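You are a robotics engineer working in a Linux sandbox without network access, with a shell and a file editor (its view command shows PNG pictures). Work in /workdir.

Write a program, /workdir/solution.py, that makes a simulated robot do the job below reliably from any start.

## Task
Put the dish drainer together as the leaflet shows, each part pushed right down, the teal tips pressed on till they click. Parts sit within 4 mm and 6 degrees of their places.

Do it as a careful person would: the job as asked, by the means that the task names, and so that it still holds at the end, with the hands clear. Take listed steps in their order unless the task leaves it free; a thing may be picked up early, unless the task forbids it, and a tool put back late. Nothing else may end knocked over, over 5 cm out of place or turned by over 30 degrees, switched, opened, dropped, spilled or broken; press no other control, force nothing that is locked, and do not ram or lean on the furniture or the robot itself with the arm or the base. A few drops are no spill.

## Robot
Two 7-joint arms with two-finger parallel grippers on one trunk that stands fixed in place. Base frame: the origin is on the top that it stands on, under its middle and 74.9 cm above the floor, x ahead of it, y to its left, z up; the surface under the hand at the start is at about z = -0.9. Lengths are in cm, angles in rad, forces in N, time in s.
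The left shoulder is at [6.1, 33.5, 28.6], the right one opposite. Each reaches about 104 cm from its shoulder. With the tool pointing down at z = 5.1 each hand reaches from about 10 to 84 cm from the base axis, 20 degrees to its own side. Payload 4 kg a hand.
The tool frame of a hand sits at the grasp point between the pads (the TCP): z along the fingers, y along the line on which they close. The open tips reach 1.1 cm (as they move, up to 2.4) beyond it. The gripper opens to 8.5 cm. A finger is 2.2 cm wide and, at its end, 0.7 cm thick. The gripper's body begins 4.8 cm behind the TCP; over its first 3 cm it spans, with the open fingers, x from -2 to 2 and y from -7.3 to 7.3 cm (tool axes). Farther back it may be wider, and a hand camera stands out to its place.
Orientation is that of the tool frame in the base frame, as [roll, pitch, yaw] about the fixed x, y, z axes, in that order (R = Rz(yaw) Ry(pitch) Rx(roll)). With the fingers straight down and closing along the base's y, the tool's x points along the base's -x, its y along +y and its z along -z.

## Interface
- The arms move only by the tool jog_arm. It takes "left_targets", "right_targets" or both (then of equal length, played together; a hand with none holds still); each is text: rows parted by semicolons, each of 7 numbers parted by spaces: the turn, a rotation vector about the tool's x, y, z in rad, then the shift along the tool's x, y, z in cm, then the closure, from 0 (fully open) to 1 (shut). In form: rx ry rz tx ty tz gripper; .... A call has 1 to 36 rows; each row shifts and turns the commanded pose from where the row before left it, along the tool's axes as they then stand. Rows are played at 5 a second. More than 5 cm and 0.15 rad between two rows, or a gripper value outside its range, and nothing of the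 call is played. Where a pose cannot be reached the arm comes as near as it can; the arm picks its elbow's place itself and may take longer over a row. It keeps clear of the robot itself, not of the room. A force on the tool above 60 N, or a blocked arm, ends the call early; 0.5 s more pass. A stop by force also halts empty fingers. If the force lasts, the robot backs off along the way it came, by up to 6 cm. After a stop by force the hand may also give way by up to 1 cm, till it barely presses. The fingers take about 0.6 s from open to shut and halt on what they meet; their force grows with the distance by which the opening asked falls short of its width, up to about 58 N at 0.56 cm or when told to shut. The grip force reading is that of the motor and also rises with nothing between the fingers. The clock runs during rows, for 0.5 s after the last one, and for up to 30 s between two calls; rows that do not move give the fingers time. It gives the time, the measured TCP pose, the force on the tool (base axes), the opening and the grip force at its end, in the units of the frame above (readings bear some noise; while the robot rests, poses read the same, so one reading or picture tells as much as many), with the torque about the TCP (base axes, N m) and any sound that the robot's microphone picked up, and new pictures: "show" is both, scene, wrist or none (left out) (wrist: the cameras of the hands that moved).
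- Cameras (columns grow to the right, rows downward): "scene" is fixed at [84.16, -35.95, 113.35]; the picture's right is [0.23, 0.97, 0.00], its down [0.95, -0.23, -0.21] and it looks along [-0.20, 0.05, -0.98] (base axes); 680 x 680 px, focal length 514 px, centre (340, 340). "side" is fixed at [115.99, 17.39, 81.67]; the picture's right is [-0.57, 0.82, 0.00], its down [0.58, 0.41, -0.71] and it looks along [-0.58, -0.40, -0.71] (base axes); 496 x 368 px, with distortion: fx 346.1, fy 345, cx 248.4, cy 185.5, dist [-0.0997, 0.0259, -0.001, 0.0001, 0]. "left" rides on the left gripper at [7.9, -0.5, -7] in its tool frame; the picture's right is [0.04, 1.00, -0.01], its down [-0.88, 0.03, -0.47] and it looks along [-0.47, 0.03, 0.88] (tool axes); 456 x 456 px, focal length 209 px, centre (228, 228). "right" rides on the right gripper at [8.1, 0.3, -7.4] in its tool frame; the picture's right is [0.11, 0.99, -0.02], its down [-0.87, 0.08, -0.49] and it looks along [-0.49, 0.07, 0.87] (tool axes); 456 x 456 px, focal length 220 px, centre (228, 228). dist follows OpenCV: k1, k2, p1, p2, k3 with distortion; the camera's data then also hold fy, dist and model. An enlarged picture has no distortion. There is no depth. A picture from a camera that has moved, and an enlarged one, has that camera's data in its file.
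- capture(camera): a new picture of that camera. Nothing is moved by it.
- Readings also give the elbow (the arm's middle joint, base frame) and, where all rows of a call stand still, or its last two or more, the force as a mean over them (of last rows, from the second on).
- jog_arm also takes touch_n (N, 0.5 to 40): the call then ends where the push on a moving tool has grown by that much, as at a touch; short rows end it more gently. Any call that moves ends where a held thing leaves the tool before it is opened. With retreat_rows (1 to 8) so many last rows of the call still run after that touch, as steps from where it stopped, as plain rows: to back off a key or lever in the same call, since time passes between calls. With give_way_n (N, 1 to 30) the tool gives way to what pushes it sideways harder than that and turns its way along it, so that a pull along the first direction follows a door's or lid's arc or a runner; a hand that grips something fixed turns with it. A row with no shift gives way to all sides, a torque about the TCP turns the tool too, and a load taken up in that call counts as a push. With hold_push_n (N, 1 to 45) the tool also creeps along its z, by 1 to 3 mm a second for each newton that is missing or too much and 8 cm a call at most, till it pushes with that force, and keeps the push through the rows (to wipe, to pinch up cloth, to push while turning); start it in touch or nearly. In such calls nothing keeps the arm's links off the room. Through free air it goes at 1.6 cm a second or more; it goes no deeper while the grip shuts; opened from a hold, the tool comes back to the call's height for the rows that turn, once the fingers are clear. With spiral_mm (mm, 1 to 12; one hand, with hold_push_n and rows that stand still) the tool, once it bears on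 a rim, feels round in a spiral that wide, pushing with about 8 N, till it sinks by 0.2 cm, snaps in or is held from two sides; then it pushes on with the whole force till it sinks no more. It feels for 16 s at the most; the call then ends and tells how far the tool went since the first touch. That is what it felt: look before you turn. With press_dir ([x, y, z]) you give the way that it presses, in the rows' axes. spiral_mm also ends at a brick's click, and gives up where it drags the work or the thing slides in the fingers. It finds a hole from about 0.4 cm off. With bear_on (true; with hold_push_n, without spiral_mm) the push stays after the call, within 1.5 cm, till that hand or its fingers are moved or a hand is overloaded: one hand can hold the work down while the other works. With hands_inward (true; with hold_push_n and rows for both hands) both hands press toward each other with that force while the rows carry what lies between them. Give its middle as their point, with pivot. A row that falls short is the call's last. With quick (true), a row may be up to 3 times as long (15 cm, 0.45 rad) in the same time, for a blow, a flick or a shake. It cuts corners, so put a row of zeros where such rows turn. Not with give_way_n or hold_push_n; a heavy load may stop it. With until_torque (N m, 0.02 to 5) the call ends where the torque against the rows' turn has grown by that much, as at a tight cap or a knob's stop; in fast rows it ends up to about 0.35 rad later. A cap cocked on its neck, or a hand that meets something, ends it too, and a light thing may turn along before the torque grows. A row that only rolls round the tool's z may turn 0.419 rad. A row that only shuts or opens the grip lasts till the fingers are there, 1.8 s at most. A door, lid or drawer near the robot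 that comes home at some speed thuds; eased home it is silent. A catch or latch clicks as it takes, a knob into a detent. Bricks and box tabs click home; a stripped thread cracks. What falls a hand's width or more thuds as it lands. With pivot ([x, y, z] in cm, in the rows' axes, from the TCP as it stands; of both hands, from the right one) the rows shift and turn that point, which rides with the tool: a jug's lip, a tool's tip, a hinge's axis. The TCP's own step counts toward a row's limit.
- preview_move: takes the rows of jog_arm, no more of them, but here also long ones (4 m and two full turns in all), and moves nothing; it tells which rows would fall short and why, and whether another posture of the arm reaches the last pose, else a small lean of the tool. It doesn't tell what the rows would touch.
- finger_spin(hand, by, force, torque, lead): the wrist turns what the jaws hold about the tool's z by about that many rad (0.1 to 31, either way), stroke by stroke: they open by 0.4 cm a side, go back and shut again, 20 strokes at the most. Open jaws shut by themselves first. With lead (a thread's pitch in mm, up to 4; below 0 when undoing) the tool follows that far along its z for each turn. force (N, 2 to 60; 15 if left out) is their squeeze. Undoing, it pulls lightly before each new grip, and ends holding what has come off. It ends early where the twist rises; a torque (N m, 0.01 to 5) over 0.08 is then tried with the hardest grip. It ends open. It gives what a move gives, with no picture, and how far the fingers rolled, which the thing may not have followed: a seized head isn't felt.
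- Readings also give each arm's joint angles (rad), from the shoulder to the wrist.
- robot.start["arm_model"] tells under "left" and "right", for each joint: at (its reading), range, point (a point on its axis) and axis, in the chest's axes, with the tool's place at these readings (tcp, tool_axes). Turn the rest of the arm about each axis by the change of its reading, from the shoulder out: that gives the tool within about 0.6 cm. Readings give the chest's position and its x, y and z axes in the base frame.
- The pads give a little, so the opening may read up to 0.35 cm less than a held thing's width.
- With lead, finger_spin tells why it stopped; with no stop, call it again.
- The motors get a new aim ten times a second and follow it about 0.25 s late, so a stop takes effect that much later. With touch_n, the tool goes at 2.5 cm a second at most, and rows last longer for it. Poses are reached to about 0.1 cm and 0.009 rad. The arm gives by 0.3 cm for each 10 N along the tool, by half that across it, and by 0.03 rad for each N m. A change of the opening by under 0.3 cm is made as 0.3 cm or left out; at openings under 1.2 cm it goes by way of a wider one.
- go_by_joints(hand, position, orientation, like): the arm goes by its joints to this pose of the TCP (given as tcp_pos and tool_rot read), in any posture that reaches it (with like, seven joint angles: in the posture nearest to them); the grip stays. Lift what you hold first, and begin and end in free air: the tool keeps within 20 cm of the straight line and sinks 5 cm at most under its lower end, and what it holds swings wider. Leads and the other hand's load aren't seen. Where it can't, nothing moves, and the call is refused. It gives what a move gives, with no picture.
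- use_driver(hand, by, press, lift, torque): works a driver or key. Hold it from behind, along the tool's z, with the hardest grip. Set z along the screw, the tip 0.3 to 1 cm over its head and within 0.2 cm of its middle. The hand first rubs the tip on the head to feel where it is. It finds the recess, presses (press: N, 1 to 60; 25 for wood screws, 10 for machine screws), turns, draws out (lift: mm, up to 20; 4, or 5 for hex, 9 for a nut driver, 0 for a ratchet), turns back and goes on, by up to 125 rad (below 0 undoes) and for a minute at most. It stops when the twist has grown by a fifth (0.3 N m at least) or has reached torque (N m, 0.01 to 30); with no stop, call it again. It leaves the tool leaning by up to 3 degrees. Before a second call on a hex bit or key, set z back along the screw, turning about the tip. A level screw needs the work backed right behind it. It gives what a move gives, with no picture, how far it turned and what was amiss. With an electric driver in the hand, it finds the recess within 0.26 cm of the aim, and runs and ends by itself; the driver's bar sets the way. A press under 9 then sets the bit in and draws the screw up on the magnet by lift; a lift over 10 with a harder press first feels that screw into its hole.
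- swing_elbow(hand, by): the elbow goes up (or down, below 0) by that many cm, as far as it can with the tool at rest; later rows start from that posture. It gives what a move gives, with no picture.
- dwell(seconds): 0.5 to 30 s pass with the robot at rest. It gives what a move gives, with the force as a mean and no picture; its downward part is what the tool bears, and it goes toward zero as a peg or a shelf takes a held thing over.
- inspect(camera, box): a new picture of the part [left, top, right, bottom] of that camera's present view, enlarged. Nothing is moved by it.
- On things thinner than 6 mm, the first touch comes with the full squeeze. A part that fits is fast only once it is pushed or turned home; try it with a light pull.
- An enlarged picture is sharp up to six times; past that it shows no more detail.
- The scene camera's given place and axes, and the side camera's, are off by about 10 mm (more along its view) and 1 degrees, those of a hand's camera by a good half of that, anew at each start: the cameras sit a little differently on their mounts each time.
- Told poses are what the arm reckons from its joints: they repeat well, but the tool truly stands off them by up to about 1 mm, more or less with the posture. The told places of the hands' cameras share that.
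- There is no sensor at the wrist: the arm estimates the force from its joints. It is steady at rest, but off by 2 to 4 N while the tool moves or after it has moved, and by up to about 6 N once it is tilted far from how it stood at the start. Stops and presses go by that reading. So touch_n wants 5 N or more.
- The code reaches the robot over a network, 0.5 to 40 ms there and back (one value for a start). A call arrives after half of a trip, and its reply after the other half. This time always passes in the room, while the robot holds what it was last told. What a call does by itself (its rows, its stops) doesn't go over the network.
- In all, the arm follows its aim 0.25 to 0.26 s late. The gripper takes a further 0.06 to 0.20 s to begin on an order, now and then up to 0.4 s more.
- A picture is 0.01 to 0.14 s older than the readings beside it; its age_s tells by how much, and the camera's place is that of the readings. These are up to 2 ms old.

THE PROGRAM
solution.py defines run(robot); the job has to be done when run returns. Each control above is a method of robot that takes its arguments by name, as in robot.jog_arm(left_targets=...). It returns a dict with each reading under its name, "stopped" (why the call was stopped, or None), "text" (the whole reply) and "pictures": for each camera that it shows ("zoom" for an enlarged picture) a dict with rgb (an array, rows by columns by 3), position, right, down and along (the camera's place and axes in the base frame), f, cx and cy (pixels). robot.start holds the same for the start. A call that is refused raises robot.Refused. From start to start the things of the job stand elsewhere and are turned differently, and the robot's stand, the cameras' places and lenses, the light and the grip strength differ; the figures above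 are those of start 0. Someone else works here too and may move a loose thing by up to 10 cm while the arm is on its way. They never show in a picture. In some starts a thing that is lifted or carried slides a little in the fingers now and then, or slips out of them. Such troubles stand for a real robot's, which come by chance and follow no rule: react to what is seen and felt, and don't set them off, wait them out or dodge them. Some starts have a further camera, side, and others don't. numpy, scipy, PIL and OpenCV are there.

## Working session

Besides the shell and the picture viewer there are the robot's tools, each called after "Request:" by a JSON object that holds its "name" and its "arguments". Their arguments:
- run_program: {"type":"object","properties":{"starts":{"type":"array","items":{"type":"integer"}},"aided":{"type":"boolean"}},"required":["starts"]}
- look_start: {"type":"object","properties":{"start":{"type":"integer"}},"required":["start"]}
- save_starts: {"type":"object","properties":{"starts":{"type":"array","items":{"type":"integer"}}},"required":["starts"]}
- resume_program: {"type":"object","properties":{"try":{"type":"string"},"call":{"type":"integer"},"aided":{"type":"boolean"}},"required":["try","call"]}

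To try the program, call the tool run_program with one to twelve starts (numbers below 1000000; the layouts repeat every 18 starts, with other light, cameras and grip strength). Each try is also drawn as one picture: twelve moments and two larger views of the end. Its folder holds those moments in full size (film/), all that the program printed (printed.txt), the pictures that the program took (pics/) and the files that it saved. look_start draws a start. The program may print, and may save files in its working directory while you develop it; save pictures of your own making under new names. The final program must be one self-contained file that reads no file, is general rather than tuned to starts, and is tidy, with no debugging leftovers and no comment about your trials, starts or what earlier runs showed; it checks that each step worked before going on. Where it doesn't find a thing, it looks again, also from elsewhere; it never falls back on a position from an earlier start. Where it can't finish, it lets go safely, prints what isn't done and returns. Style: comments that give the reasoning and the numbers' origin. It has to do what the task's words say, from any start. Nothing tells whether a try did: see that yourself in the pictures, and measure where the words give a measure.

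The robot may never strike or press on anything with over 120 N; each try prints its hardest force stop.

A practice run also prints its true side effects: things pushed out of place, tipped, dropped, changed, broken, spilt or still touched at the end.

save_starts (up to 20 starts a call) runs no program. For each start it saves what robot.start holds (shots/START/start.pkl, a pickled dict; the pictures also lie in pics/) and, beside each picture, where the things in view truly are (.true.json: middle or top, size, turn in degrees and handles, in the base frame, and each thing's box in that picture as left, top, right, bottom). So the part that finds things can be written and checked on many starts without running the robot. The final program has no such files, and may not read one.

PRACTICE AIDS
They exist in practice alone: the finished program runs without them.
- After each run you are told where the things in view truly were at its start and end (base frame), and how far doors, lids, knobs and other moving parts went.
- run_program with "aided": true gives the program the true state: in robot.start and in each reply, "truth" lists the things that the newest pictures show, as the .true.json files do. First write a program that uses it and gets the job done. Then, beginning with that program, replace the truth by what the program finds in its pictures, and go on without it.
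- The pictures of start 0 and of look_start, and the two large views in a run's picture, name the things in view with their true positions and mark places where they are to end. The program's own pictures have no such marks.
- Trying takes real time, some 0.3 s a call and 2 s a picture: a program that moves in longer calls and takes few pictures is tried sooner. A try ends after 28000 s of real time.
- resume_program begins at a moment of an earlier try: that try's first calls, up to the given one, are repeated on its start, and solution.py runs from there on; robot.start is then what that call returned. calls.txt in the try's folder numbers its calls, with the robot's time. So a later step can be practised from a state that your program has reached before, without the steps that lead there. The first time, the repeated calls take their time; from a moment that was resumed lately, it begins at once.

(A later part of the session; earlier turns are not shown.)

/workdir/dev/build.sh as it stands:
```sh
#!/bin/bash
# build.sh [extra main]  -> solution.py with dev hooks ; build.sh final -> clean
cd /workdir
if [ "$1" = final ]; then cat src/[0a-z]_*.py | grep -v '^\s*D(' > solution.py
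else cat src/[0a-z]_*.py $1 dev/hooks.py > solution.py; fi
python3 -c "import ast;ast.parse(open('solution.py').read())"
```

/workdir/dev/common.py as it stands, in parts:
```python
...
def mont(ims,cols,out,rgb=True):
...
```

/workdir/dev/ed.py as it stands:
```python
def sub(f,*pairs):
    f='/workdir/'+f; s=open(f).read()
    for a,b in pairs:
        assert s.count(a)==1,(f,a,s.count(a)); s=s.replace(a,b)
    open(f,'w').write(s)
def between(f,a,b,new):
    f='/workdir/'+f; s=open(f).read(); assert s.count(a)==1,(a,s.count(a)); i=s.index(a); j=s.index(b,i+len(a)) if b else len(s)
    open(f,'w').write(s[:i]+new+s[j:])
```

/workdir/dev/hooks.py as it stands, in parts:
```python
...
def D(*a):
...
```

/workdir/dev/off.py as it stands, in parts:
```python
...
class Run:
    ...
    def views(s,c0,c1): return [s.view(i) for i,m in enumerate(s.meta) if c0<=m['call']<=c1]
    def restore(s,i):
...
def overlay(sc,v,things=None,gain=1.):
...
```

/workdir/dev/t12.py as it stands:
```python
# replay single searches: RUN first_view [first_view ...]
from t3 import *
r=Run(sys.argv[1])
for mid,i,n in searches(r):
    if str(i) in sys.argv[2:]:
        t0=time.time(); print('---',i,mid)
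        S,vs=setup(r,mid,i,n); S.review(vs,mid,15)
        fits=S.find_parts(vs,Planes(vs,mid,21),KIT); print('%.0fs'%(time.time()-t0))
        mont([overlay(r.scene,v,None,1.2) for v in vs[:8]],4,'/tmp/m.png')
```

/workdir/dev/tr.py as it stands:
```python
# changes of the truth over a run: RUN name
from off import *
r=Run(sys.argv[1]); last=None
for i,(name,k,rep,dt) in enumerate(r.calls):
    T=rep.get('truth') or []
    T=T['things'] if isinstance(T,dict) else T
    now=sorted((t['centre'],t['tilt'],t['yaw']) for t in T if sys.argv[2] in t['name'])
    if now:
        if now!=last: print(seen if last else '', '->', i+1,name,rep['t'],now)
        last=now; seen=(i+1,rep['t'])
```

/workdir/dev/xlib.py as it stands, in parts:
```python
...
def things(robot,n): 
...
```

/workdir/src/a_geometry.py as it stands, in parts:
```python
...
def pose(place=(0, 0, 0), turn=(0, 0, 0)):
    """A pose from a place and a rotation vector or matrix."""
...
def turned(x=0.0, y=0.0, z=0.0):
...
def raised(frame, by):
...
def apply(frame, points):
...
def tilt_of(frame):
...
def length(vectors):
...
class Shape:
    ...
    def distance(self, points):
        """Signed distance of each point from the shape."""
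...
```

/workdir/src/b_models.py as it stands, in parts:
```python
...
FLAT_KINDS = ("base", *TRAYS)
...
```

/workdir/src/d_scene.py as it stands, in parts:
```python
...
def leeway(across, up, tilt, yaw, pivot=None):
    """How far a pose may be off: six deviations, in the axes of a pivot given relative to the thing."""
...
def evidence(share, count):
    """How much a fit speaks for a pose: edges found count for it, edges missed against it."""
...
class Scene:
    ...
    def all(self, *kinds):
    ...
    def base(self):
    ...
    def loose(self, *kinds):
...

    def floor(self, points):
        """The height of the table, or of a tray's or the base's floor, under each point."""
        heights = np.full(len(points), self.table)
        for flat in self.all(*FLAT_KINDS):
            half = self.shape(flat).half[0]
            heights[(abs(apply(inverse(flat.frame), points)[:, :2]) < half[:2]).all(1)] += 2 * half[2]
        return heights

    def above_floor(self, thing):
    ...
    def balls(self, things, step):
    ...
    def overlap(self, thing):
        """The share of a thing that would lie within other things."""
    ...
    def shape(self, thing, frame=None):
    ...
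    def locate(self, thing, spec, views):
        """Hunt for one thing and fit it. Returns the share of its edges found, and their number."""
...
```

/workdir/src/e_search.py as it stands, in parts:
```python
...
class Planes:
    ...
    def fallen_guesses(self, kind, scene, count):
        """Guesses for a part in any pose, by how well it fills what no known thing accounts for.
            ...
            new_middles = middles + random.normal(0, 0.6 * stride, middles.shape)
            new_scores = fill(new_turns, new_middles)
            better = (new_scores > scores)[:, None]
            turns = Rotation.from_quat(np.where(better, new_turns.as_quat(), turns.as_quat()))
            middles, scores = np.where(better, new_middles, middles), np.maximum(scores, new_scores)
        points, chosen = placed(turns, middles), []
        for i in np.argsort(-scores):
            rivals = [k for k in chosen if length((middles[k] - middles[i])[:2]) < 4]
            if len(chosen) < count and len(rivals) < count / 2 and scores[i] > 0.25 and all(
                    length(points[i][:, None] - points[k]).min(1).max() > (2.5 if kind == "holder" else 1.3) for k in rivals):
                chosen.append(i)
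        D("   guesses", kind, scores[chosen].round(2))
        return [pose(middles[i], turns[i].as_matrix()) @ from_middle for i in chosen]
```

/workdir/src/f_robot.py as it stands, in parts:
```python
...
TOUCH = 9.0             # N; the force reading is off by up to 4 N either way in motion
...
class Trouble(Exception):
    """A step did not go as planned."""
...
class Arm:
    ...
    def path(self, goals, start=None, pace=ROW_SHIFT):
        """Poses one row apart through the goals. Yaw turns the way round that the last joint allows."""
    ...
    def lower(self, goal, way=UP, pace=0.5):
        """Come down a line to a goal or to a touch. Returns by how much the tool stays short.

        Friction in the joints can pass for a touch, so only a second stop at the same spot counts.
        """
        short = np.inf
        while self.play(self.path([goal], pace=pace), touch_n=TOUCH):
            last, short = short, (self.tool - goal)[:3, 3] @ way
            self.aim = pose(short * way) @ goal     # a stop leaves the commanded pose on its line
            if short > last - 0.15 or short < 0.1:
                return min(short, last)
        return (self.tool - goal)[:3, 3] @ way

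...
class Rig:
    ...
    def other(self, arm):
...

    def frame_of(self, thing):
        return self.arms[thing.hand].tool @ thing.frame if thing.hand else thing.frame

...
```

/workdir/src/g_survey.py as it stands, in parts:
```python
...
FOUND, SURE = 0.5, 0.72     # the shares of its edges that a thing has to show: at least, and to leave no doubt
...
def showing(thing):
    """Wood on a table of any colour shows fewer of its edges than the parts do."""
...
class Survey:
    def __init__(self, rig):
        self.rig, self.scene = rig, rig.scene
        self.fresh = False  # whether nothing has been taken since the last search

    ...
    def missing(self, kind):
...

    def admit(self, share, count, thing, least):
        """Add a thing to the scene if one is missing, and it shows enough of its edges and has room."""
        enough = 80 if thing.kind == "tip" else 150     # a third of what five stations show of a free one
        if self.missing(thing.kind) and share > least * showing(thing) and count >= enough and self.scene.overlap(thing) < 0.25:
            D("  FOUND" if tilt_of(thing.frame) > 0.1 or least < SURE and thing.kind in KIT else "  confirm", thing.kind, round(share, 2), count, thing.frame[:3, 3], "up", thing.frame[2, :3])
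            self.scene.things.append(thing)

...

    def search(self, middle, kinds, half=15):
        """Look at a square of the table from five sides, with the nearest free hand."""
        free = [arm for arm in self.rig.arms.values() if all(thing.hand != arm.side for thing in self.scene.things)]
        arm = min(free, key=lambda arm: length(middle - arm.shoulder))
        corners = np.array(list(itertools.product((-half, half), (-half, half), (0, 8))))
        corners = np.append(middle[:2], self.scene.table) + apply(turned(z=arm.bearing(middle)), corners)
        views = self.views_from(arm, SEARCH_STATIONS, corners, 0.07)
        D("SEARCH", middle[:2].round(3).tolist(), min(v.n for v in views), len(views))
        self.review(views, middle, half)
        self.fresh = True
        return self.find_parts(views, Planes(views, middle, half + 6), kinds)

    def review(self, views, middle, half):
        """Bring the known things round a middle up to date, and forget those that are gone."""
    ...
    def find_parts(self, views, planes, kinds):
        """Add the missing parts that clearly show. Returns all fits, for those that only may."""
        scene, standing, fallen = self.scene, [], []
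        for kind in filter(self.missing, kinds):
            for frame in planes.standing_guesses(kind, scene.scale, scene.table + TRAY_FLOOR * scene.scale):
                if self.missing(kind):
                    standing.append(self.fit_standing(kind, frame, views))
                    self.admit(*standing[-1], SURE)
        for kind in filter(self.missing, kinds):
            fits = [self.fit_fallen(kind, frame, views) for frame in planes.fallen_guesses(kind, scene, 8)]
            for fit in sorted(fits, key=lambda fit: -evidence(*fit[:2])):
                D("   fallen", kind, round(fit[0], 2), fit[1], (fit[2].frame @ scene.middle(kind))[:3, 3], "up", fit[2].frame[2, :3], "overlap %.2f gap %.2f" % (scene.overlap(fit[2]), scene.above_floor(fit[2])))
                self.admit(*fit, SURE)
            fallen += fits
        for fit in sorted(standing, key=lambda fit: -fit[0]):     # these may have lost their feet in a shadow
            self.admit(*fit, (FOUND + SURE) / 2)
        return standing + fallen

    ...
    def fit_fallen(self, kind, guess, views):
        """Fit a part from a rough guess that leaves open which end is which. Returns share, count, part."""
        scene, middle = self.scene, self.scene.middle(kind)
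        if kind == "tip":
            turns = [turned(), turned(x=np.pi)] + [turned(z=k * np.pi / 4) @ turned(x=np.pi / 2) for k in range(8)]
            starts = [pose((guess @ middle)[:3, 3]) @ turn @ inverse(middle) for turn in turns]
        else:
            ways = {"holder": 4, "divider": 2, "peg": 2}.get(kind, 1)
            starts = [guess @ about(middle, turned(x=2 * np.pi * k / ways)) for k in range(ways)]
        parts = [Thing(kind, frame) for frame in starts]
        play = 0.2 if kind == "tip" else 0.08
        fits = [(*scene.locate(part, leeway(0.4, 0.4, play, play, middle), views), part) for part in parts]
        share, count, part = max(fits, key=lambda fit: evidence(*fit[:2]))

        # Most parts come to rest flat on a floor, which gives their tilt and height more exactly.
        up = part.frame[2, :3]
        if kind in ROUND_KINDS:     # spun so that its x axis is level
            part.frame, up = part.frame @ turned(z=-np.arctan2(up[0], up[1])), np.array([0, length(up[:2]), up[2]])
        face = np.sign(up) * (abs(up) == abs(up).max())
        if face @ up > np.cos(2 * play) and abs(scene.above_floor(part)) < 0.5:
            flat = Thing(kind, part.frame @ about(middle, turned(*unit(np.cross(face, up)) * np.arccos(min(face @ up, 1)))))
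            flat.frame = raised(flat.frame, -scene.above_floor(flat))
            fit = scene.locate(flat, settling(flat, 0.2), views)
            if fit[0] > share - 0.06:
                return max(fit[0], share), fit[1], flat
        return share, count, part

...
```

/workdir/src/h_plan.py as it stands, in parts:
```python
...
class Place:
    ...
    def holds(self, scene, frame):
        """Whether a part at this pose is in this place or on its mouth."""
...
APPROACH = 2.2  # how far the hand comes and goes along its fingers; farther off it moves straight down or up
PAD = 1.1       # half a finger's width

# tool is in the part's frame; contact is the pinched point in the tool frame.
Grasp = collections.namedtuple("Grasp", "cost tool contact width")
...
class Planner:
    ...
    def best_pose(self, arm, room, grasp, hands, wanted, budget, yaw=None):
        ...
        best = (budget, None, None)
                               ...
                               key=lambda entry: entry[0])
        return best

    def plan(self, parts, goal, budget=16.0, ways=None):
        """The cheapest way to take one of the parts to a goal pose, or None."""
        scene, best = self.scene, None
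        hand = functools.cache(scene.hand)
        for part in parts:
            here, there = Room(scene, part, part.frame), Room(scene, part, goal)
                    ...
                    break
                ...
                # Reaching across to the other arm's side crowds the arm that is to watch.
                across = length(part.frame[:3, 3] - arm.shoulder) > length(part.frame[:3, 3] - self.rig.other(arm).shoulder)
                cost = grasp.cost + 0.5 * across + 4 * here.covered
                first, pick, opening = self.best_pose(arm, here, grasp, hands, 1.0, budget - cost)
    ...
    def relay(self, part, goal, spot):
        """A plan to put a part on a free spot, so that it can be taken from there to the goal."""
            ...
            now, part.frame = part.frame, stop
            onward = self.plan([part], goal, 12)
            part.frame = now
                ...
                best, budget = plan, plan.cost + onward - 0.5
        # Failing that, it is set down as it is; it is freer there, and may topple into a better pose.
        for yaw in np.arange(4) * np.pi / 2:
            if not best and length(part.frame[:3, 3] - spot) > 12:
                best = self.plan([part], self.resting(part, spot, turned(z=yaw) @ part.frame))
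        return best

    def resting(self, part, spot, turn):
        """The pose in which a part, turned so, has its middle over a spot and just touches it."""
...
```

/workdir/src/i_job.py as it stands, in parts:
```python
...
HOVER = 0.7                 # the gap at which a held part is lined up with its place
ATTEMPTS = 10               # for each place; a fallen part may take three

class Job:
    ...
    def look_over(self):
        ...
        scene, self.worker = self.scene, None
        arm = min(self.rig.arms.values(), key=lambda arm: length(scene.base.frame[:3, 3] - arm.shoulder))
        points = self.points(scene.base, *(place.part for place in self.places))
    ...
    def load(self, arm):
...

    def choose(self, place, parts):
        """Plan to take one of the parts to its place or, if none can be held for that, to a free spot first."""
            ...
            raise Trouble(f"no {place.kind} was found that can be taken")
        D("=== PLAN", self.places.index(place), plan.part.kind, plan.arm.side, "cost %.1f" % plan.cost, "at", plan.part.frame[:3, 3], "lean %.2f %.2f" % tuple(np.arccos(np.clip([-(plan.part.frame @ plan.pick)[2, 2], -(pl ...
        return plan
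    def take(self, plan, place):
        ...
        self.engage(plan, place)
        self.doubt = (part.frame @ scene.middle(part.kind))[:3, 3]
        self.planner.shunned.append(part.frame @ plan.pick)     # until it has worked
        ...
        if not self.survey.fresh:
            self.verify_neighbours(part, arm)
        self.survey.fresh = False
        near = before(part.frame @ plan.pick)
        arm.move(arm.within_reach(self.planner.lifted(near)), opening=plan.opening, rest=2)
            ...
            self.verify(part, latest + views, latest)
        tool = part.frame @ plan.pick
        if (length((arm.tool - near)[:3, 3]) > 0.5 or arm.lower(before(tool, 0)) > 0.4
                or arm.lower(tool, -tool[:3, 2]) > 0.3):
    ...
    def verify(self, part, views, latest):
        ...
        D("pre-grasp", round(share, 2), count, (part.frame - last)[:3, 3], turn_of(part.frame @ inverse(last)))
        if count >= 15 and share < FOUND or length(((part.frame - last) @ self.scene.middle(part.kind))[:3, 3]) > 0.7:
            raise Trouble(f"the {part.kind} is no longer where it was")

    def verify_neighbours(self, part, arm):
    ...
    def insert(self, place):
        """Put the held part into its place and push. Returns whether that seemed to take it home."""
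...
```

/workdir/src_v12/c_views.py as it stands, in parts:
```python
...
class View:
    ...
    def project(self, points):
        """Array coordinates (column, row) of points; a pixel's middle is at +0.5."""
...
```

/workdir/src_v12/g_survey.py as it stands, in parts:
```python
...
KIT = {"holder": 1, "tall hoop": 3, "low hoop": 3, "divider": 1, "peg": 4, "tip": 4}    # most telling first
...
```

```bash
cd /workdir/dev && sed -i "s/rep\['t'\]/rep.get('t')/g" tr.py && python3 tr.py 015_start7 divider | head -8 | cut -c1-200; python3 calls.py 015_start7 322 340 | cut -c1-100; grep -E "#3[23][0-9] " ../runs/015_start7/dev.txt | cut -c1-200
```

```text
 -> 1 jog_arm 1.4 [([65.5, 10.4, 4.9], 4, 82.0)]
(332, 393.3) -> 333 jog_arm 394.6 [([65.5, 10.4, 4.9], 5, 82.0)]
(335, 397.7) -> 336 jog_arm 399.0 [([65.6, 10.5, 4.9], 6, 81.0)]
(376, 475.6) -> 377 jog_arm 476.9 [([61.2, 11.6, 1.1], 103, 78.0)]
(377, 476.9) -> 378 jog_arm 478.4 [([61.2, 11.6, 1.1], 102, 78.0)]
(481, 634.1) -> 482 jog_arm 635.5 [([60.9, 11.5, 1.1], 102, 76.0)]
(482, 635.5) -> 483 jog_arm 636.8 [([60.8, 11.4, 3.5], 102, 76.0)]
(483, 636.8) -> 484 jog_arm 638.1 [([60.9, 11.5, 13.0], 102, 76.0)]
#322 go_b l 1 [34.  59.  39.6] [-3.14  0.    0.75] j [-0.74  0.16  0.01  1.39 -0.    1.59 -0.  ] w 8
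#323 jog_ r 9 [ 37.2 -27.2  32. ] [-3.    0.31 -1.09] j [-0.07  0.05  0.08  1.83 -0.35  1.35 -0.87] 
#324 jog_ l 17 [55.1 11.3 14. ] [-3.14 -0.   -0.75] j [ 0.14  0.74 -0.49  1.42  0.37  1.07  0.05] w 
#327 jog_ l 3 [55.2 11.4 14.1] [ 3.14  0.   -0.75] j [ 0.14  0.75 -0.49  1.4   0.37  1.08  0.06] w 6
#328 jog_ l 5 [55.2 11.4 11.8] [ 3.14  0.   -0.75] j [ 0.14  0.78 -0.48  1.43  0.38  1.03  0.05] w 6
#330 jog_ l 5 [55.2 11.3  9.6] [ 3.14  0.   -0.75] j [ 0.15  0.81 -0.46  1.45  0.39  0.98  0.04] w 6
#331 jog_ l 5 [55.2 11.4  7.4] [ 3.14  0.   -0.75] j [ 0.16  0.84 -0.45  1.47  0.41  0.93  0.02] w 6
#332 jog_ l 2 [55.2 11.4  7.4] [ 3.14  0.   -0.75] j [ 0.16  0.84 -0.45  1.47  0.41  0.93  0.02] w 5
#333 jog_ l 4 [55.2 11.4  9.9] [ 3.14  0.   -0.75] j [ 0.15  0.8  -0.46  1.45  0.39  0.99  0.04] w 5
#334 jog_ l 4 [55.2 11.4 19.2] [ 3.14  0.   -0.75] j [ 0.13  0.69 -0.52  1.33  0.34  1.21  0.08] w 5
#335 jog_ l 6 [44.7 -1.9 19.2] [-3.14  0.   -0.38] j [ 0.49  0.64 -0.42  1.4   0.27  1.16 -0.56] w 5
#336 jog_ l 4 [41.2 -6.2 19.1] [-3.14  0.   -0.25] j [ 0.62  0.65 -0.38  1.37  0.25  1.17 -0.78] w 6
#337 jog_ l 4 [41.2 -6.2 19.1] [-3.14  0.   -0.26] j [ 0.62  0.65 -0.38  1.38  0.25  1.17 -0.77] w 6
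#338 jog_ l 2 [41.2 -6.2 19.1] [-3.14  0.   -0.26] j [ 0.62  0.65 -0.38  1.38  0.25  1.17 -0.77] w 0
#339 jog_ l 21 [34.  59.  39.6] [ 3.14 -0.01  0.75] j [-0.47  0.15  0.34  1.41 -0.05  1.58  0.07] w 
#340 jog_ r 25 [30.1  4.3 35.8] [3.07 0.25 1.95] j [ 0.77  0.47 -0.66  1.21  0.48  1.72  0.58] w 8.5
 385.1 #325 pre-grasp 0.98 438 [0.003 0.014 0.   ] [ 0.     0.001 -0.001]
 388.0 #329 pre-grasp 0.99 423 [-0.012  0.011 -0.002] [ 0.  0. -0.]
 393.3 #332 gripped 5.28 of 5.28 [-1.3, 1.4, -0.9] [-0.033  0.079 -0.051]
 399.0 #336    > jog_arm {}  {'heard': 'thud'}
 401.9 #338 TROUBLE practice drop
 401.9 #338   DROPPED at [41.25 -6.23 19.13]
```

```bash
cd /workdir/dev && grep -n "pre-grasp 0\.[0-5]" ../runs/015_start7/dev.txt | cut -c1-70; cat > see2.py <<'EOF'
import sys; sys.path.insert(0,'/workdir/dev')
from off import *
r=Run(sys.argv[1]); ims=[]
for c in sys.argv[2:]:
  for v in r.views(int(c),int(c)):
    r.restore(v.n); ims.append(overlay(r.scene,v,None,1.2))
mont(ims,min(4,len(ims)),'/tmp/m.png')
EOF
python3 see2.py 015_start7 438 441 730 761
```

```text
146: 520.3 #406 pre-grasp 0.29 182 [ 0.085 -0.02   0.004] [0.    0.005
163: 577.6 #438 pre-grasp 0.55 186 [0.006 0.031 0.009] [-0.    -0.002 
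164: 582.8 #441 pre-grasp 0.49 187 [-0.014  0.024  0.022] [-0.001 -0.0
170: 624.8 #475 pre-grasp 0.56 186 [-0.009  0.093  0.007] [-0.    -0.0
171: 629.9 #478 pre-grasp 0.51 186 [-0.004  0.044  0.022] [-0.001 -0.0
273: 926.9 #699 pre-grasp 0.04 195 [-0.008 -0.011  0.   ] [0.    0.   
290: 970.4 #729 pre-grasp 0.45 188 [-0.015 -0.002  0.   ] [ 0.    -0. 
296:1007.8 #760 pre-grasp 0.43 188 [-0.024  0.033  0.   ] [-0.     0. 
302:1046.7 #792 pre-grasp 0.46 188 [-0.048  0.035  0.   ] [-0.     0. 
308:1083.5 #823 pre-grasp 0.41 188 [-0.074  0.021 -0.001] [0.    0.   
327:1185.4 #907 pre-grasp 0.22 184 [ 0.007  0.012 -0.008] [-0.001 -0. 
478:1695.7 #1309 pre-grasp 0.26 134 [-0.006  0.039 -0.001] [ 0.    -0.
497:1749.1 #1341 pre-grasp 0.01 134 [ 0.003 -0.011  0.   ] [-0.    -0.
536:1846.8 #1424 pre-grasp 0.29 134 [-0.009  0.001 -0.   ] [ 0.    -0.
604:2046.2 #1595 pre-grasp 0.02 136 [ 0.002 -0.003 -0.   ] [-0. -0.  0
616:2098.0 #1631 pre-grasp 0.0 137 [0. 0. 0.] [0. 0. 0.]
624:2138.8 #1665 pre-grasp 0.0 139 [0. 0. 0.] [-0. -0.  0.]
630:2181.8 #1698 pre-grasp 0.0 146 [0. 0. 0.] [ 0. -0. -0.]
638:2222.2 #1731 pre-grasp 0.04 136 [-0.011  0.007  0.   ] [-0.     0.
```

View /tmp/m.png

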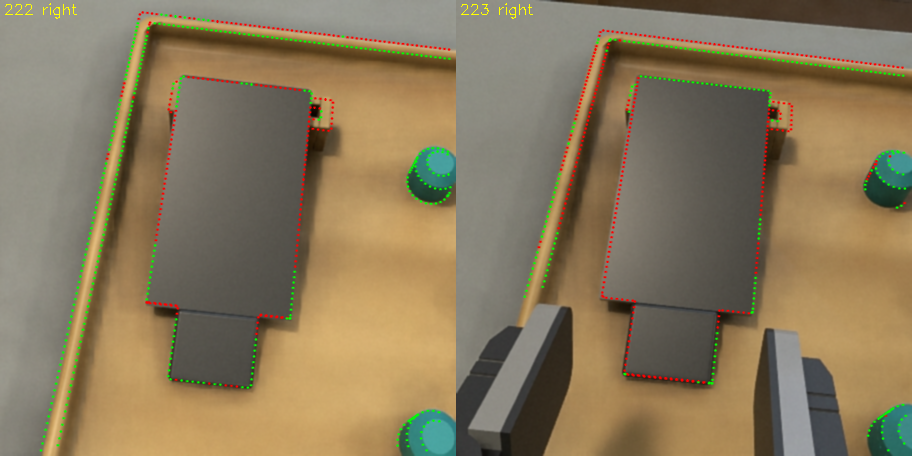

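```bash
cd /workdir/dev && cat t4.py; cat > /tmp/v.py <<'EOF'
import sys; sys.path.insert(0,'/workdir/dev')
from off import *
r=Run('015_start9'); r.restore(534)
p=np.array([[60,29,.7]])
vs=[v for v in map(r.view,range(514,534)) if v.holds(v.project(p),10)[0]]
mont([overlay(r.scene,v,None,1.2) for v in vs[:4]],4,'/tmp/m.png')
EOF
python3 /tmp/v.py
```

```text
from off import *
class Fake:
    Refused=Exception
    def __init__(s,i): s.start=load(i)
for i in [int(a) for a in sys.argv[1:]] or [26 if i==8 else i for i in range(18)]:
    T=sorted(truth(i),key=lambda t:t['name']!='drainer base'); sc=Scene(); rig=Rig(Fake(i),sc); sc.things=true_things(T); sc.scale=T[0]['size'][0]/30
    P=Planner(rig); t=time.time(); out=[]
    for pl in leaflet():
        parts=[p for p in sc.all(pl.kind) if not p.place]
        if not parts: continue
        p=P.plan(parts,pl.frame(sc))
        if p is None: out.append('NONE'); part=parts[0]
        else:
            part=p.part; tl=np.degrees(np.arccos(-p.pick[2,2]))
            out.append('%s%.1f'%(p.arm.side[0],p.cost)+('/%.0f'%tl if tl>1 else ''))
        pl.part=part; part.place=pl; part.frame=pl.frame(sc)
    print(i,' '.join(o+(' |' if k in(2,5,6,7,11) else '') for k,o in enumerate(out)),'%.0fs'%(time.time()-t),flush=True)
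```

View /tmp/m.png

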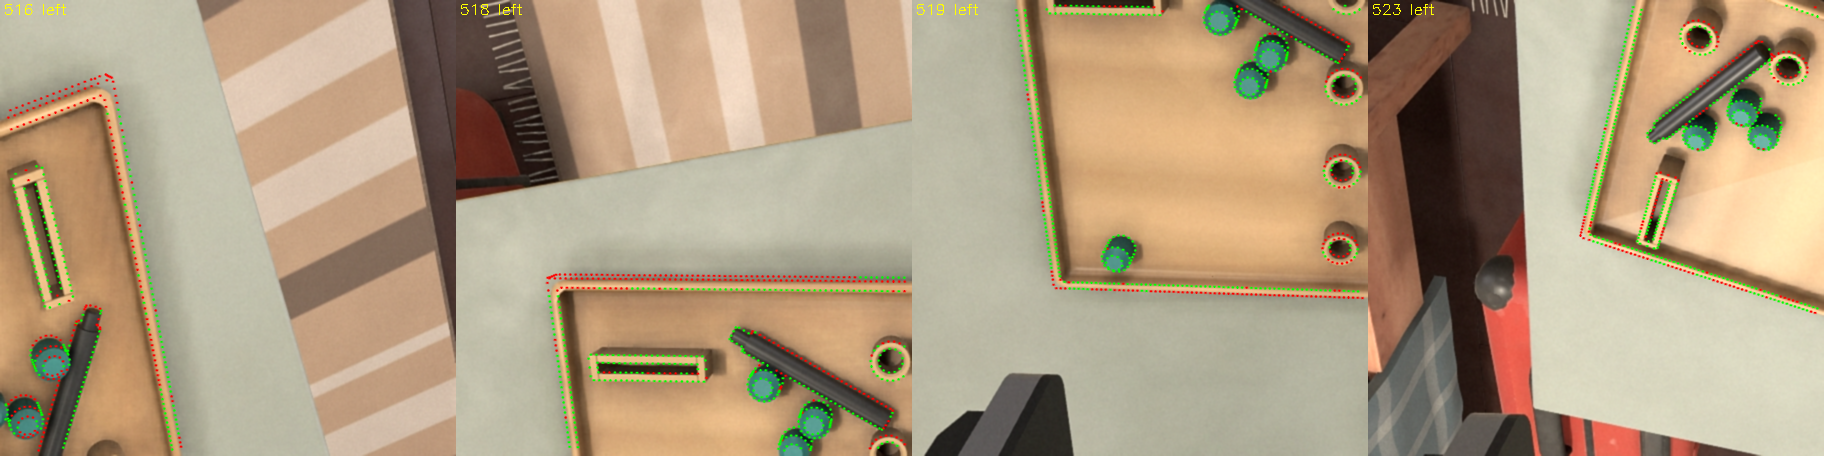

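```bash
cd /workdir/dev && cat > /tmp/s.py <<'EOF'
import pickle,glob,re,collections
c=collections.Counter()
for f in glob.glob('/workdir/runs/01*/log.pkl'):
    for n,k,r,dt in pickle.load(open(f,'rb'))[1]:
        if r.get('stopped'): c[re.sub(r'[\d.]+','N',r['stopped']).replace('left hand','H').replace('right hand','H')]+=1
for k,v in c.items(): print(v,k[:260])
EOF
python3 /tmp/s.py; export OMP_NUM_THREADS=1 OPENBLAS_NUM_THREADS=1; (python3 t4.py 0 1 2 3 4 5 6 7 26 > /tmp/a.txt & python3 t4.py 9 10 11 12 13 14 15 16 17 > /tmp/b.txt; wait); cat /tmp/a.txt /tmp/b.txt
```

```text
397 stopped in row N (H): the force on the tool changed by as much as was asked; the commanded pose now lies on the row's line, as far along as the tool got
5 stopped in row N (H): the held thing left the tool; the commanded pose is now the measured one
1 stopped in row N (H): the arm was blocked (upper arm on something outside); the commanded pose is now the measured one
11 stopped in row N (H): the arm was blocked; the commanded pose is now the measured one
2 stopped in row N (H): the arm was blocked (hand on something outside); the commanded pose is now the measured one
0 r0.0 r1.0/9 r2.0/9 | r0.1 r0.1 r0.1 | l0.3 | r3.6/36 | r0.0 r0.1 r0.4/9 r0.7/9 | r0.6/9 r0.7 r1.0/9 3s
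1 r0.4 r0.7 r1.1/9 | r0.0 r0.0 r0.0 | l0.1 | l0.2 | l0.9/9 l0.5/9 l0.3 l0.0 | r1.6/18 l1.0/9 l0.4 3s
2 r0.1 r0.4 r1.0 | r0.1 r0.1 r0.2 | l0.0 | l0.3 | l0.0 l0.0 l0.0 l0.0 | l0.3 l0.3 l0.3 2s
3 r0.0 r0.8/9 r3.9/9 | r0.0 r0.0 r0.8/9 | l0.1 | l0.3 | l0.8/9 l0.4/9 l0.2 l0.0 | l1.6/18 l0.8/9 l0.3 6s
4 r0.3 r0.9 r1.6/18 | r0.1 r0.3 r0.6/9 | l0.2 | l0.3 | r1.0/9 l1.1/18 l0.7/9 l0.4/9 | r1.6/18 l1.9/18 l1.3/9 4s
5 r0.1 r0.7/9 r7.3/17 | r0.0 r0.0 r0.1 | l0.1 | l0.3 | l0.3 l0.0 l0.0 l0.0 | l0.5 l0.3 l0.3 7s
6 r0.4 r1.5/9 r2.0/9 | r0.0 r0.1 r0.2 | l0.4 | l0.2 | l0.5 l0.0 l0.0 l0.0 | l0.4 l0.3 l0.3 3s
7 r0.4 r0.4 r0.8 | r0.0 r0.2 r0.0 | l0.1 | l0.3 | r0.0 r0.1 l0.2 l0.0 | r0.6 r0.6 l0.4 2s
26 r0.0 r0.0 r0.0 | r0.0 r0.8 r0.1 | l0.1 | l0.6 | r0.8 l1.2/18 l0.8/9 l0.9/9 | r1.6/18 r2.2/18 l1.8/18 3s
9 r0.1 r1.3/12 r2.5/9 | r0.1 r0.1 r0.1 | l0.0 | l0.3 | l0.1 l0.0 l0.0 l0.0 | l0.3 l0.3 l0.2 4s
10 r0.2 r0.5 r1.2/9 | r0.0 r0.0 r0.0 | l0.0 | l0.3 | l0.5/9 l0.2 l0.0 l0.0 | l1.0/9 l0.3 l0.3 2s
11 r0.5/9 r1.6/9 r5.8/48 | r0.0 r0.1 r1.5/12 | l0.1 | l0.2 | r1.1/9 l0.8/9 l0.4/9 l0.0 | r1.7/18 l1.5/9 l0.4 7s
12 r0.0 r1.0 r1.1/9 | r0.0 r0.7 r0.0 | l0.0 | l0.5 | r0.9/9 l0.7/9 l0.5/9 l0.3 | r1.6/18 r1.6/18 l1.0/9 3s
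13 r1.9/18 r2.6/18 r2.9/20 | r0.0 r0.2 r0.2 | l0.0 | l0.6 | r0.9/9 l0.8/9 l0.4/9 l0.4/9 | r1.6/18 r1.7/18 l0.9/9 6s
14 r0.1 r1.3/9 r4.0/17 | r0.0 r0.1 r0.2 | l0.1 | l0.3 | l0.3 l0.1 l0.0 l0.0 | l0.4 l0.2 l0.2 3s
15 r0.5 r0.1 r3.2/12 | r0.0 r0.1 r0.2 | l0.0 | l0.3 | l0.4/9 l0.2 l0.0 l0.0 | l0.9/9 l0.3 l0.3 6s
16 r0.0 r1.8 r2.7/20 | r0.1 r0.2 r0.9/9 | l1.9 | l0.3 | l0.0 l0.0 l0.0 l0.0 | l0.2 l0.2 l2.9 4s
17 r0.1 r0.0 r0.6 | r0.1 r0.1 r0.1 | l0.0 | l0.3 | l1.0/18 l0.5/9 l0.3 l0.2 | l2.0/18 l1.1/9 l0.3 3s
```

```bash
cd /workdir/dev && cat > /tmp/e.py <<'EOF'
import sys; sys.path.insert(0,'/workdir/dev')
from ed import *
between('src/g_survey.py','    def admit(self','    def search(self','''    def credible(self, share, count, thing, least):
        """Whether such a thing is missing, and this one shows enough of its edges and has room."""
        enough = 80 if thing.kind == "tip" else 150     # a third of what five stations show of a free one
        return (self.missing(thing.kind) and share > least * showing(thing) and count >= enough
                and self.scene.overlap(thing) < 0.25)

    def admit(self, share, count, thing, least):
        if self.credible(share, count, thing, least):
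            D("  FOUND" if tilt_of(thing.frame) > 0.1 or least < SURE and thing.kind in KIT else "  confirm", thing.kind, round(share, 2), count, thing.frame[:3, 3], "up", thing.frame[2, :3])
            self.scene.things.append(thing)

    def recount(self, spot):
        """Search round a spot, then ever farther afield, until every part is accounted for."""
        ring = [spot + apply(turned(z=angle), [26, 0, 0]) for angle in np.arange(6) * np.pi / 3]
        flats = sorted((thing.frame[:3, 3] for thing in self.scene.all(*FLAT_KINDS)), key=lambda at: length(at - spot))
        queue, searched, doubtful = [spot, *flats[:2], *ring, *flats[2:]], [], []
        while queue and (not searched or any(map(self.missing, KIT))):
            middle = np.maximum(queue.pop(0), [22, -np.inf, 0])      # the hands have to stay off the trunk
            if all(length(middle[:2] - other[:2]) > 9 for other in searched):
                searched.append(middle)
                fits = [fit for fit in self.search(middle, KIT) if self.credible(*fit, FOUND)]
                doubtful += fits
                if fits:    # the likeliest one is next looked at squarely
                    part = max(fits, key=lambda fit: evidence(*fit[:2]))[2]
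                    queue.insert(0, self.scene.centre(part))
        for fit in sorted(doubtful, key=lambda fit: -evidence(*fit[:2])):
            self.admit(*fit, FOUND)

''')
sub('src/d_scene.py',('''    def floor(self, points):''','''    def centre(self, part):
        return (part.frame @ self.middle(part.kind))[:3, 3]

    def floor(self, points):'''))
sub('src/g_survey.py',
('''        parts = [Thing(kind, frame) for frame in starts]
        play = 0.2 if kind == "tip" else 0.08
        fits = [(*scene.locate(part, leeway(0.4, 0.4, play, play, middle), views), part) for part in parts]
        share, count, part = max(fits, key=lambda fit: evidence(*fit[:2]))
''','''        play, fits = 0.2 if kind == "tip" else 0.08, []
        for _ in range(3):      # a guess can be farther off than one hunt goes
            for part in (Thing(kind, frame) for frame in starts):
                part.frame = raised(part.frame, max(0, -scene.above_floor(part)))
                fits.append((*scene.locate(part, leeway(0.4, 0.4, play, play, middle), views), part))
            share, count, part = max(fits, key=lambda fit: evidence(*fit[:2]) if fit[1] > 50 else -np.inf)
            starts = [part.frame] * (0.35 < share < 0.9)
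'''.replace('[part.frame] * (0.35 < share < 0.9)','[part.frame] if 0.35 < share < 0.9 else []')))
sub('src/f_robot.py',
('''        while self.play(self.path([goal], pace=pace), touch_n=TOUCH):
''','''        while stopped := self.play(self.path([goal], pace=pace), touch_n=TOUCH):
            if "blocked" in stopped:
                raise Trouble(f"the {self.side} arm {stopped}")
'''))
sub('src/h_plan.py',
('''        # Failing that, it is set down as it is; it is freer there, and may topple into a better pose.
        for yaw in np.arange(4) * np.pi / 2:
            if not best and length(part.frame[:3, 3] - spot) > 12:
                best = self.plan([part], self.resting(part, spot, turned(z=yaw) @ part.frame))
        return best
''','''        return best

    def removal(self, part, spot):
        """A plan to set a part down on a free spot as it is; it is freer there, and may topple into a better pose."""
        plans = (self.plan([part], self.resting(part, spot, turned(z=yaw) @ part.frame)) for yaw in np.arange(4) * np.pi / 2)
        return next(filter(None, plans), None)
'''),
('onward = self.plan([part], goal, 12)','onward = self.plan([part], goal, AWKWARD)'),
('''PAD = 1.1       # half a finger's width
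''','''PAD = 1.1       # half a finger's width
AWKWARD = 10.5  # the cost above which a plan is a last resort; parts that stand cost 0 to 8
'''))
between('src/i_job.py','    def choose(self','        D("=== PLAN"','''    def plans(self, goal, parts):
        """Ways to get on with one of the parts, ever less welcome; None for each that is not possible."""
        scene, direct = self.scene, self.planner.plan(parts, goal)
        if direct and direct.cost < AWKWARD:
            yield direct
        self.worker, spot = None, functools.cache(self.survey.free_spot)
        for rank, part in itertools.product((0, 1), parts):
            D("  RELAY", rank)
            yield self.planner.relay(part, goal, spot(self.rig.nearest(scene.centre(part))[rank]))
        yield direct
        in_the_way = [other for part in parts for other in scene.loose() if other not in parts
                      and scene.shape(part).distance(scene.balls([other], 1)[:, :3]).min() < 2.5]
        for part in parts + in_the_way:
            D("  REMOVAL", part.kind)
            yield self.planner.removal(part, spot(self.rig.nearest(scene.centre(part))[0]))

    def choose(self, place, parts):
        """Plan to take one of the parts to its place or, failing that, something to a free spot first."""
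        plan = next(filter(None, self.plans(place.frame(self.scene), parts)), None)
        if not plan:
            self.doubt = (parts[0] if parts else self.scene.base).frame[:3, 3]
            raise Trouble(f"no {place.kind} was found that can be taken")
''')
sub('src/f_robot.py',('''    def frame_of(self, thing):''','''    def nearest(self, point):
        """Both arms, the one nearer to a point first."""
        return sorted(self.arms.values(), key=lambda arm: length(point - arm.shoulder))

    def frame_of(self, thing):'''))
sub('src/g_survey.py',('''        free = [arm for arm in self.rig.arms.values() if all(thing.hand != arm.side for thing in self.scene.things)]
        arm = min(free, key=lambda arm: length(middle - arm.shoulder))
''','''        arm = next(arm for arm in self.rig.nearest(middle) if all(thing.hand != arm.side for thing in self.scene.things))
'''))
sub('src/h_plan.py',('''                across = length(part.frame[:3, 3] - arm.shoulder) > length(part.frame[:3, 3] - self.rig.other(arm).shoulder)
''','''                across = arm is self.rig.nearest(part.frame[:3, 3])[1]
'''))
sub('src/i_job.py',
('''min(self.rig.arms.values(), key=lambda arm: length(scene.base.frame[:3, 3] - arm.shoulder))''','self.rig.nearest(scene.base.frame[:3, 3])[0]'),
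('self.doubt = (part.frame @ scene.middle(part.kind))[:3, 3]','self.doubt = scene.centre(part)'),
('ATTEMPTS = 10 ','ATTEMPTS = 12 '),
('''            self.verify_neighbours(part, arm)
        self.survey.fresh = False
''','''            self.verify_neighbours(part, arm)
'''),
('''        tool = part.frame @ plan.pick
        if (length''','''        tool, self.survey.fresh = part.frame @ plan.pick, False
        if (length'''),
('''        if count >= 15 and share < FOUND or length(((part.frame - last) @ self.scene.middle(part.kind))[:3, 3]) > 0.7:
            raise Trouble(f"the {part.kind} is no longer where it was")
''','''        # A glint can take half of the edges from one view, so it only overrules a search if it shows next to none.
        gone = count >= 15 and share < (0.3 if self.survey.fresh else FOUND)
        if gone and self.survey.fresh:
            self.scene.things.remove(part)
        if gone or length(((part.frame - last) @ self.scene.middle(part.kind))[:3, 3]) > 0.7:
            raise Trouble(f"the {part.kind} is no longer where it was")
'''))
EOF
python3 /tmp/e.py; export OMP_NUM_THREADS=1 OPENBLAS_NUM_THREADS=1; (python3 t12.py 015_start7 246 169 1185 | grep -v "fallen peg" | cut -c1-130 > /tmp/a.txt & python3 t12.py 015_start9 536 664 764 786 | cut -c1-130 > /tmp/b.txt; wait); cat /tmp/a.txt /tmp/b.txt | awk '/guesses/{n=0} /fallen/{if(n++>2) next} {print}'
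```

```text
--- 169 [41.275 -6.238  0.   ]
   guesses holder [0.95 0.95 0.95 0.94 0.58]
   fallen holder 0.75 982 [41.708  7.764  2.802] up [0.981 0.195 0.004] overlap 0.00 gap -0.05
  FOUND holder 0.75 982 [41.359  3.774  2.788] up [0.981 0.195 0.004]
   fallen holder 0.76 980 [41.709  7.765  2.802] up [0.981 0.195 0.004] overlap 1.00 gap -0.05
   fallen holder 0.76 980 [41.709  7.765  2.802] up [-0.981 -0.195  0.004] overlap 1.00 gap -0.05
36s
--- 246 [58.583  8.345  0.   ]
  gone? peg 0.23 453 [55.395  1.723 -0.057]
   guesses divider [0.78 0.77 0.76 0.76 0.69 0.69 0.68 0.67]
   fallen divider 0.84 764 [60.206 10.808  0.996] up [ 0.001  0.982 -0.187] overlap 0.00 gap -0.06
  FOUND divider 0.84 764 [64.948  9.64   1.923] up [ 0.001  0.982 -0.187]
   fallen divider 0.62 606 [60.121 10.378  0.159] up [-0. -1. -0.] overlap 0.18 gap -0.01
   fallen divider 0.49 606 [60.074 10.271  0.991] up [-0.338  0.927 -0.164] overlap 0.42 gap -0.33
   guesses peg [0.83 0.8  0.75 0.72 0.71 0.69 0.67 0.67]
  FOUND peg 0.98 400 [55.235  3.25   0.445] up [0.    0.99  0.138]
32s
--- 1185 [ 40.468 -18.2     0.   ]
   guesses tip [1.   1.   1.   1.   1.   1.   1.   0.97]
   fallen tip 0.96 67 [ 62.714 -14.575   0.238] up [-0.  1. -0.] overlap 1.00 gap -0.00
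   fallen tip 0.37 60 [43.092 -5.665  2.015] up [0.    0.244 0.97 ] overlap 0.50 gap 0.27
   fallen tip 0.27 48 [41.599 -5.31   1.559] up [-0.  1.  0.] overlap 0.50 gap -0.00
16s
--- 536 [48.445 28.665  0.   ]
   guesses tip [1. 1. 1. 1. 1. 1. 1. 1.]
   fallen tip 0.87 230 [47.538 28.628  1.132] up [-0.     0.748  0.664] overlap 0.00 gap 0.19
  FOUND tip 0.87 230 [46.951 28.323  0.545] up [-0.     0.748  0.664]
   fallen tip 0.73 75 [39.885 12.01   2.046] up [ 0.     0.971 -0.238] overlap 0.50 gap 0.40
   fallen tip 0.53 85 [47.768 10.806  1.302] up [0.    0.073 0.997] overlap 0.50 gap -0.59
18s
--- 664 [60.044 31.179  0.   ]
  gone? tip 0.5 191 [47.768 27.864  0.854]
   guesses tip [1.   1.   1.   1.   1.   1.   0.99 0.98]
   fallen tip 0.76 139 [47.24  28.461  0.837] up [0.    0.356 0.934] overlap 0.00 gap -0.29
  FOUND tip 0.76 139 [47.432 28.211  0.011] up [0.    0.356 0.934]
   fallen tip 0.71 136 [47.322 28.339  0.502] up [-0.     0.978  0.211] overlap 1.00 gap -0.49
   fallen tip 0.68 139 [47.364 28.362  0.577] up [0.    0.973 0.233] overlap 1.00 gap -0.42
17s
--- 764 [34.044 31.179  0.   ]
   guesses tip [1.   1.   1.   1.   1.   1.   1.   0.99]
   fallen tip 0.88 200 [47.545 28.554  1.101] up [-0.     0.725  0.689] overlap 0.00 gap 0.11
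  FOUND tip 0.88 200 [46.983 28.246  0.491] up [-0.     0.725  0.689]
   fallen tip 0.0 1 [49.672 10.274  1.937] up [0. 0. 1.] overlap 1.00 gap 0.00
   fallen tip 0.42 69 [42.005 11.395  1.937] up [-0.  0.  1.] overlap 0.00 gap -0.00
15s
--- 786 [55.594  6.935  0.   ]
   guesses tip [1.   1.   1.   1.   1.   0.96 0.96 0.93]
   fallen tip 0.77 192 [56.853 19.641  0.399] up [-0.  1. -0.] overlap 0.00 gap -0.01
  FOUND tip 0.77 192 [57.477 19.015  0.399] up [-0.  1. -0.]
   fallen tip 0.77 192 [56.853 19.642  0.399] up [-0.  1. -0.] overlap 1.00 gap -0.01
   fallen tip 0.52 50 [47.606 10.797  1.976] up [ 0. -0.  1.] overlap 0.00 gap -0.00
18s
```

```bash
cd /workdir/dev && cat > /tmp/e.py <<'EOF'
import sys; sys.path.insert(0,'/workdir/dev')
from ed import *
sub('src/g_survey.py',
('''        self.review(views, middle, half)
        self.fresh = True
''','''        self.review(views, middle, half)
'''),
('''            self.admit(*fit, FOUND)

    def search''','''            self.admit(*fit, FOUND)
        self.fresh = True

    def search'''),
('since the last search','since the last recount'),
('planes.fallen_guesses(kind, scene, 8)','planes.fallen_guesses(kind, scene, 10)'))
sub('src/e_search.py',('len(rivals) < count / 2','len(rivals) < (2 if kind == "tip" else 4)'))
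EOF
python3 /tmp/e.py; bash build.sh
```

```text
(no output)
```

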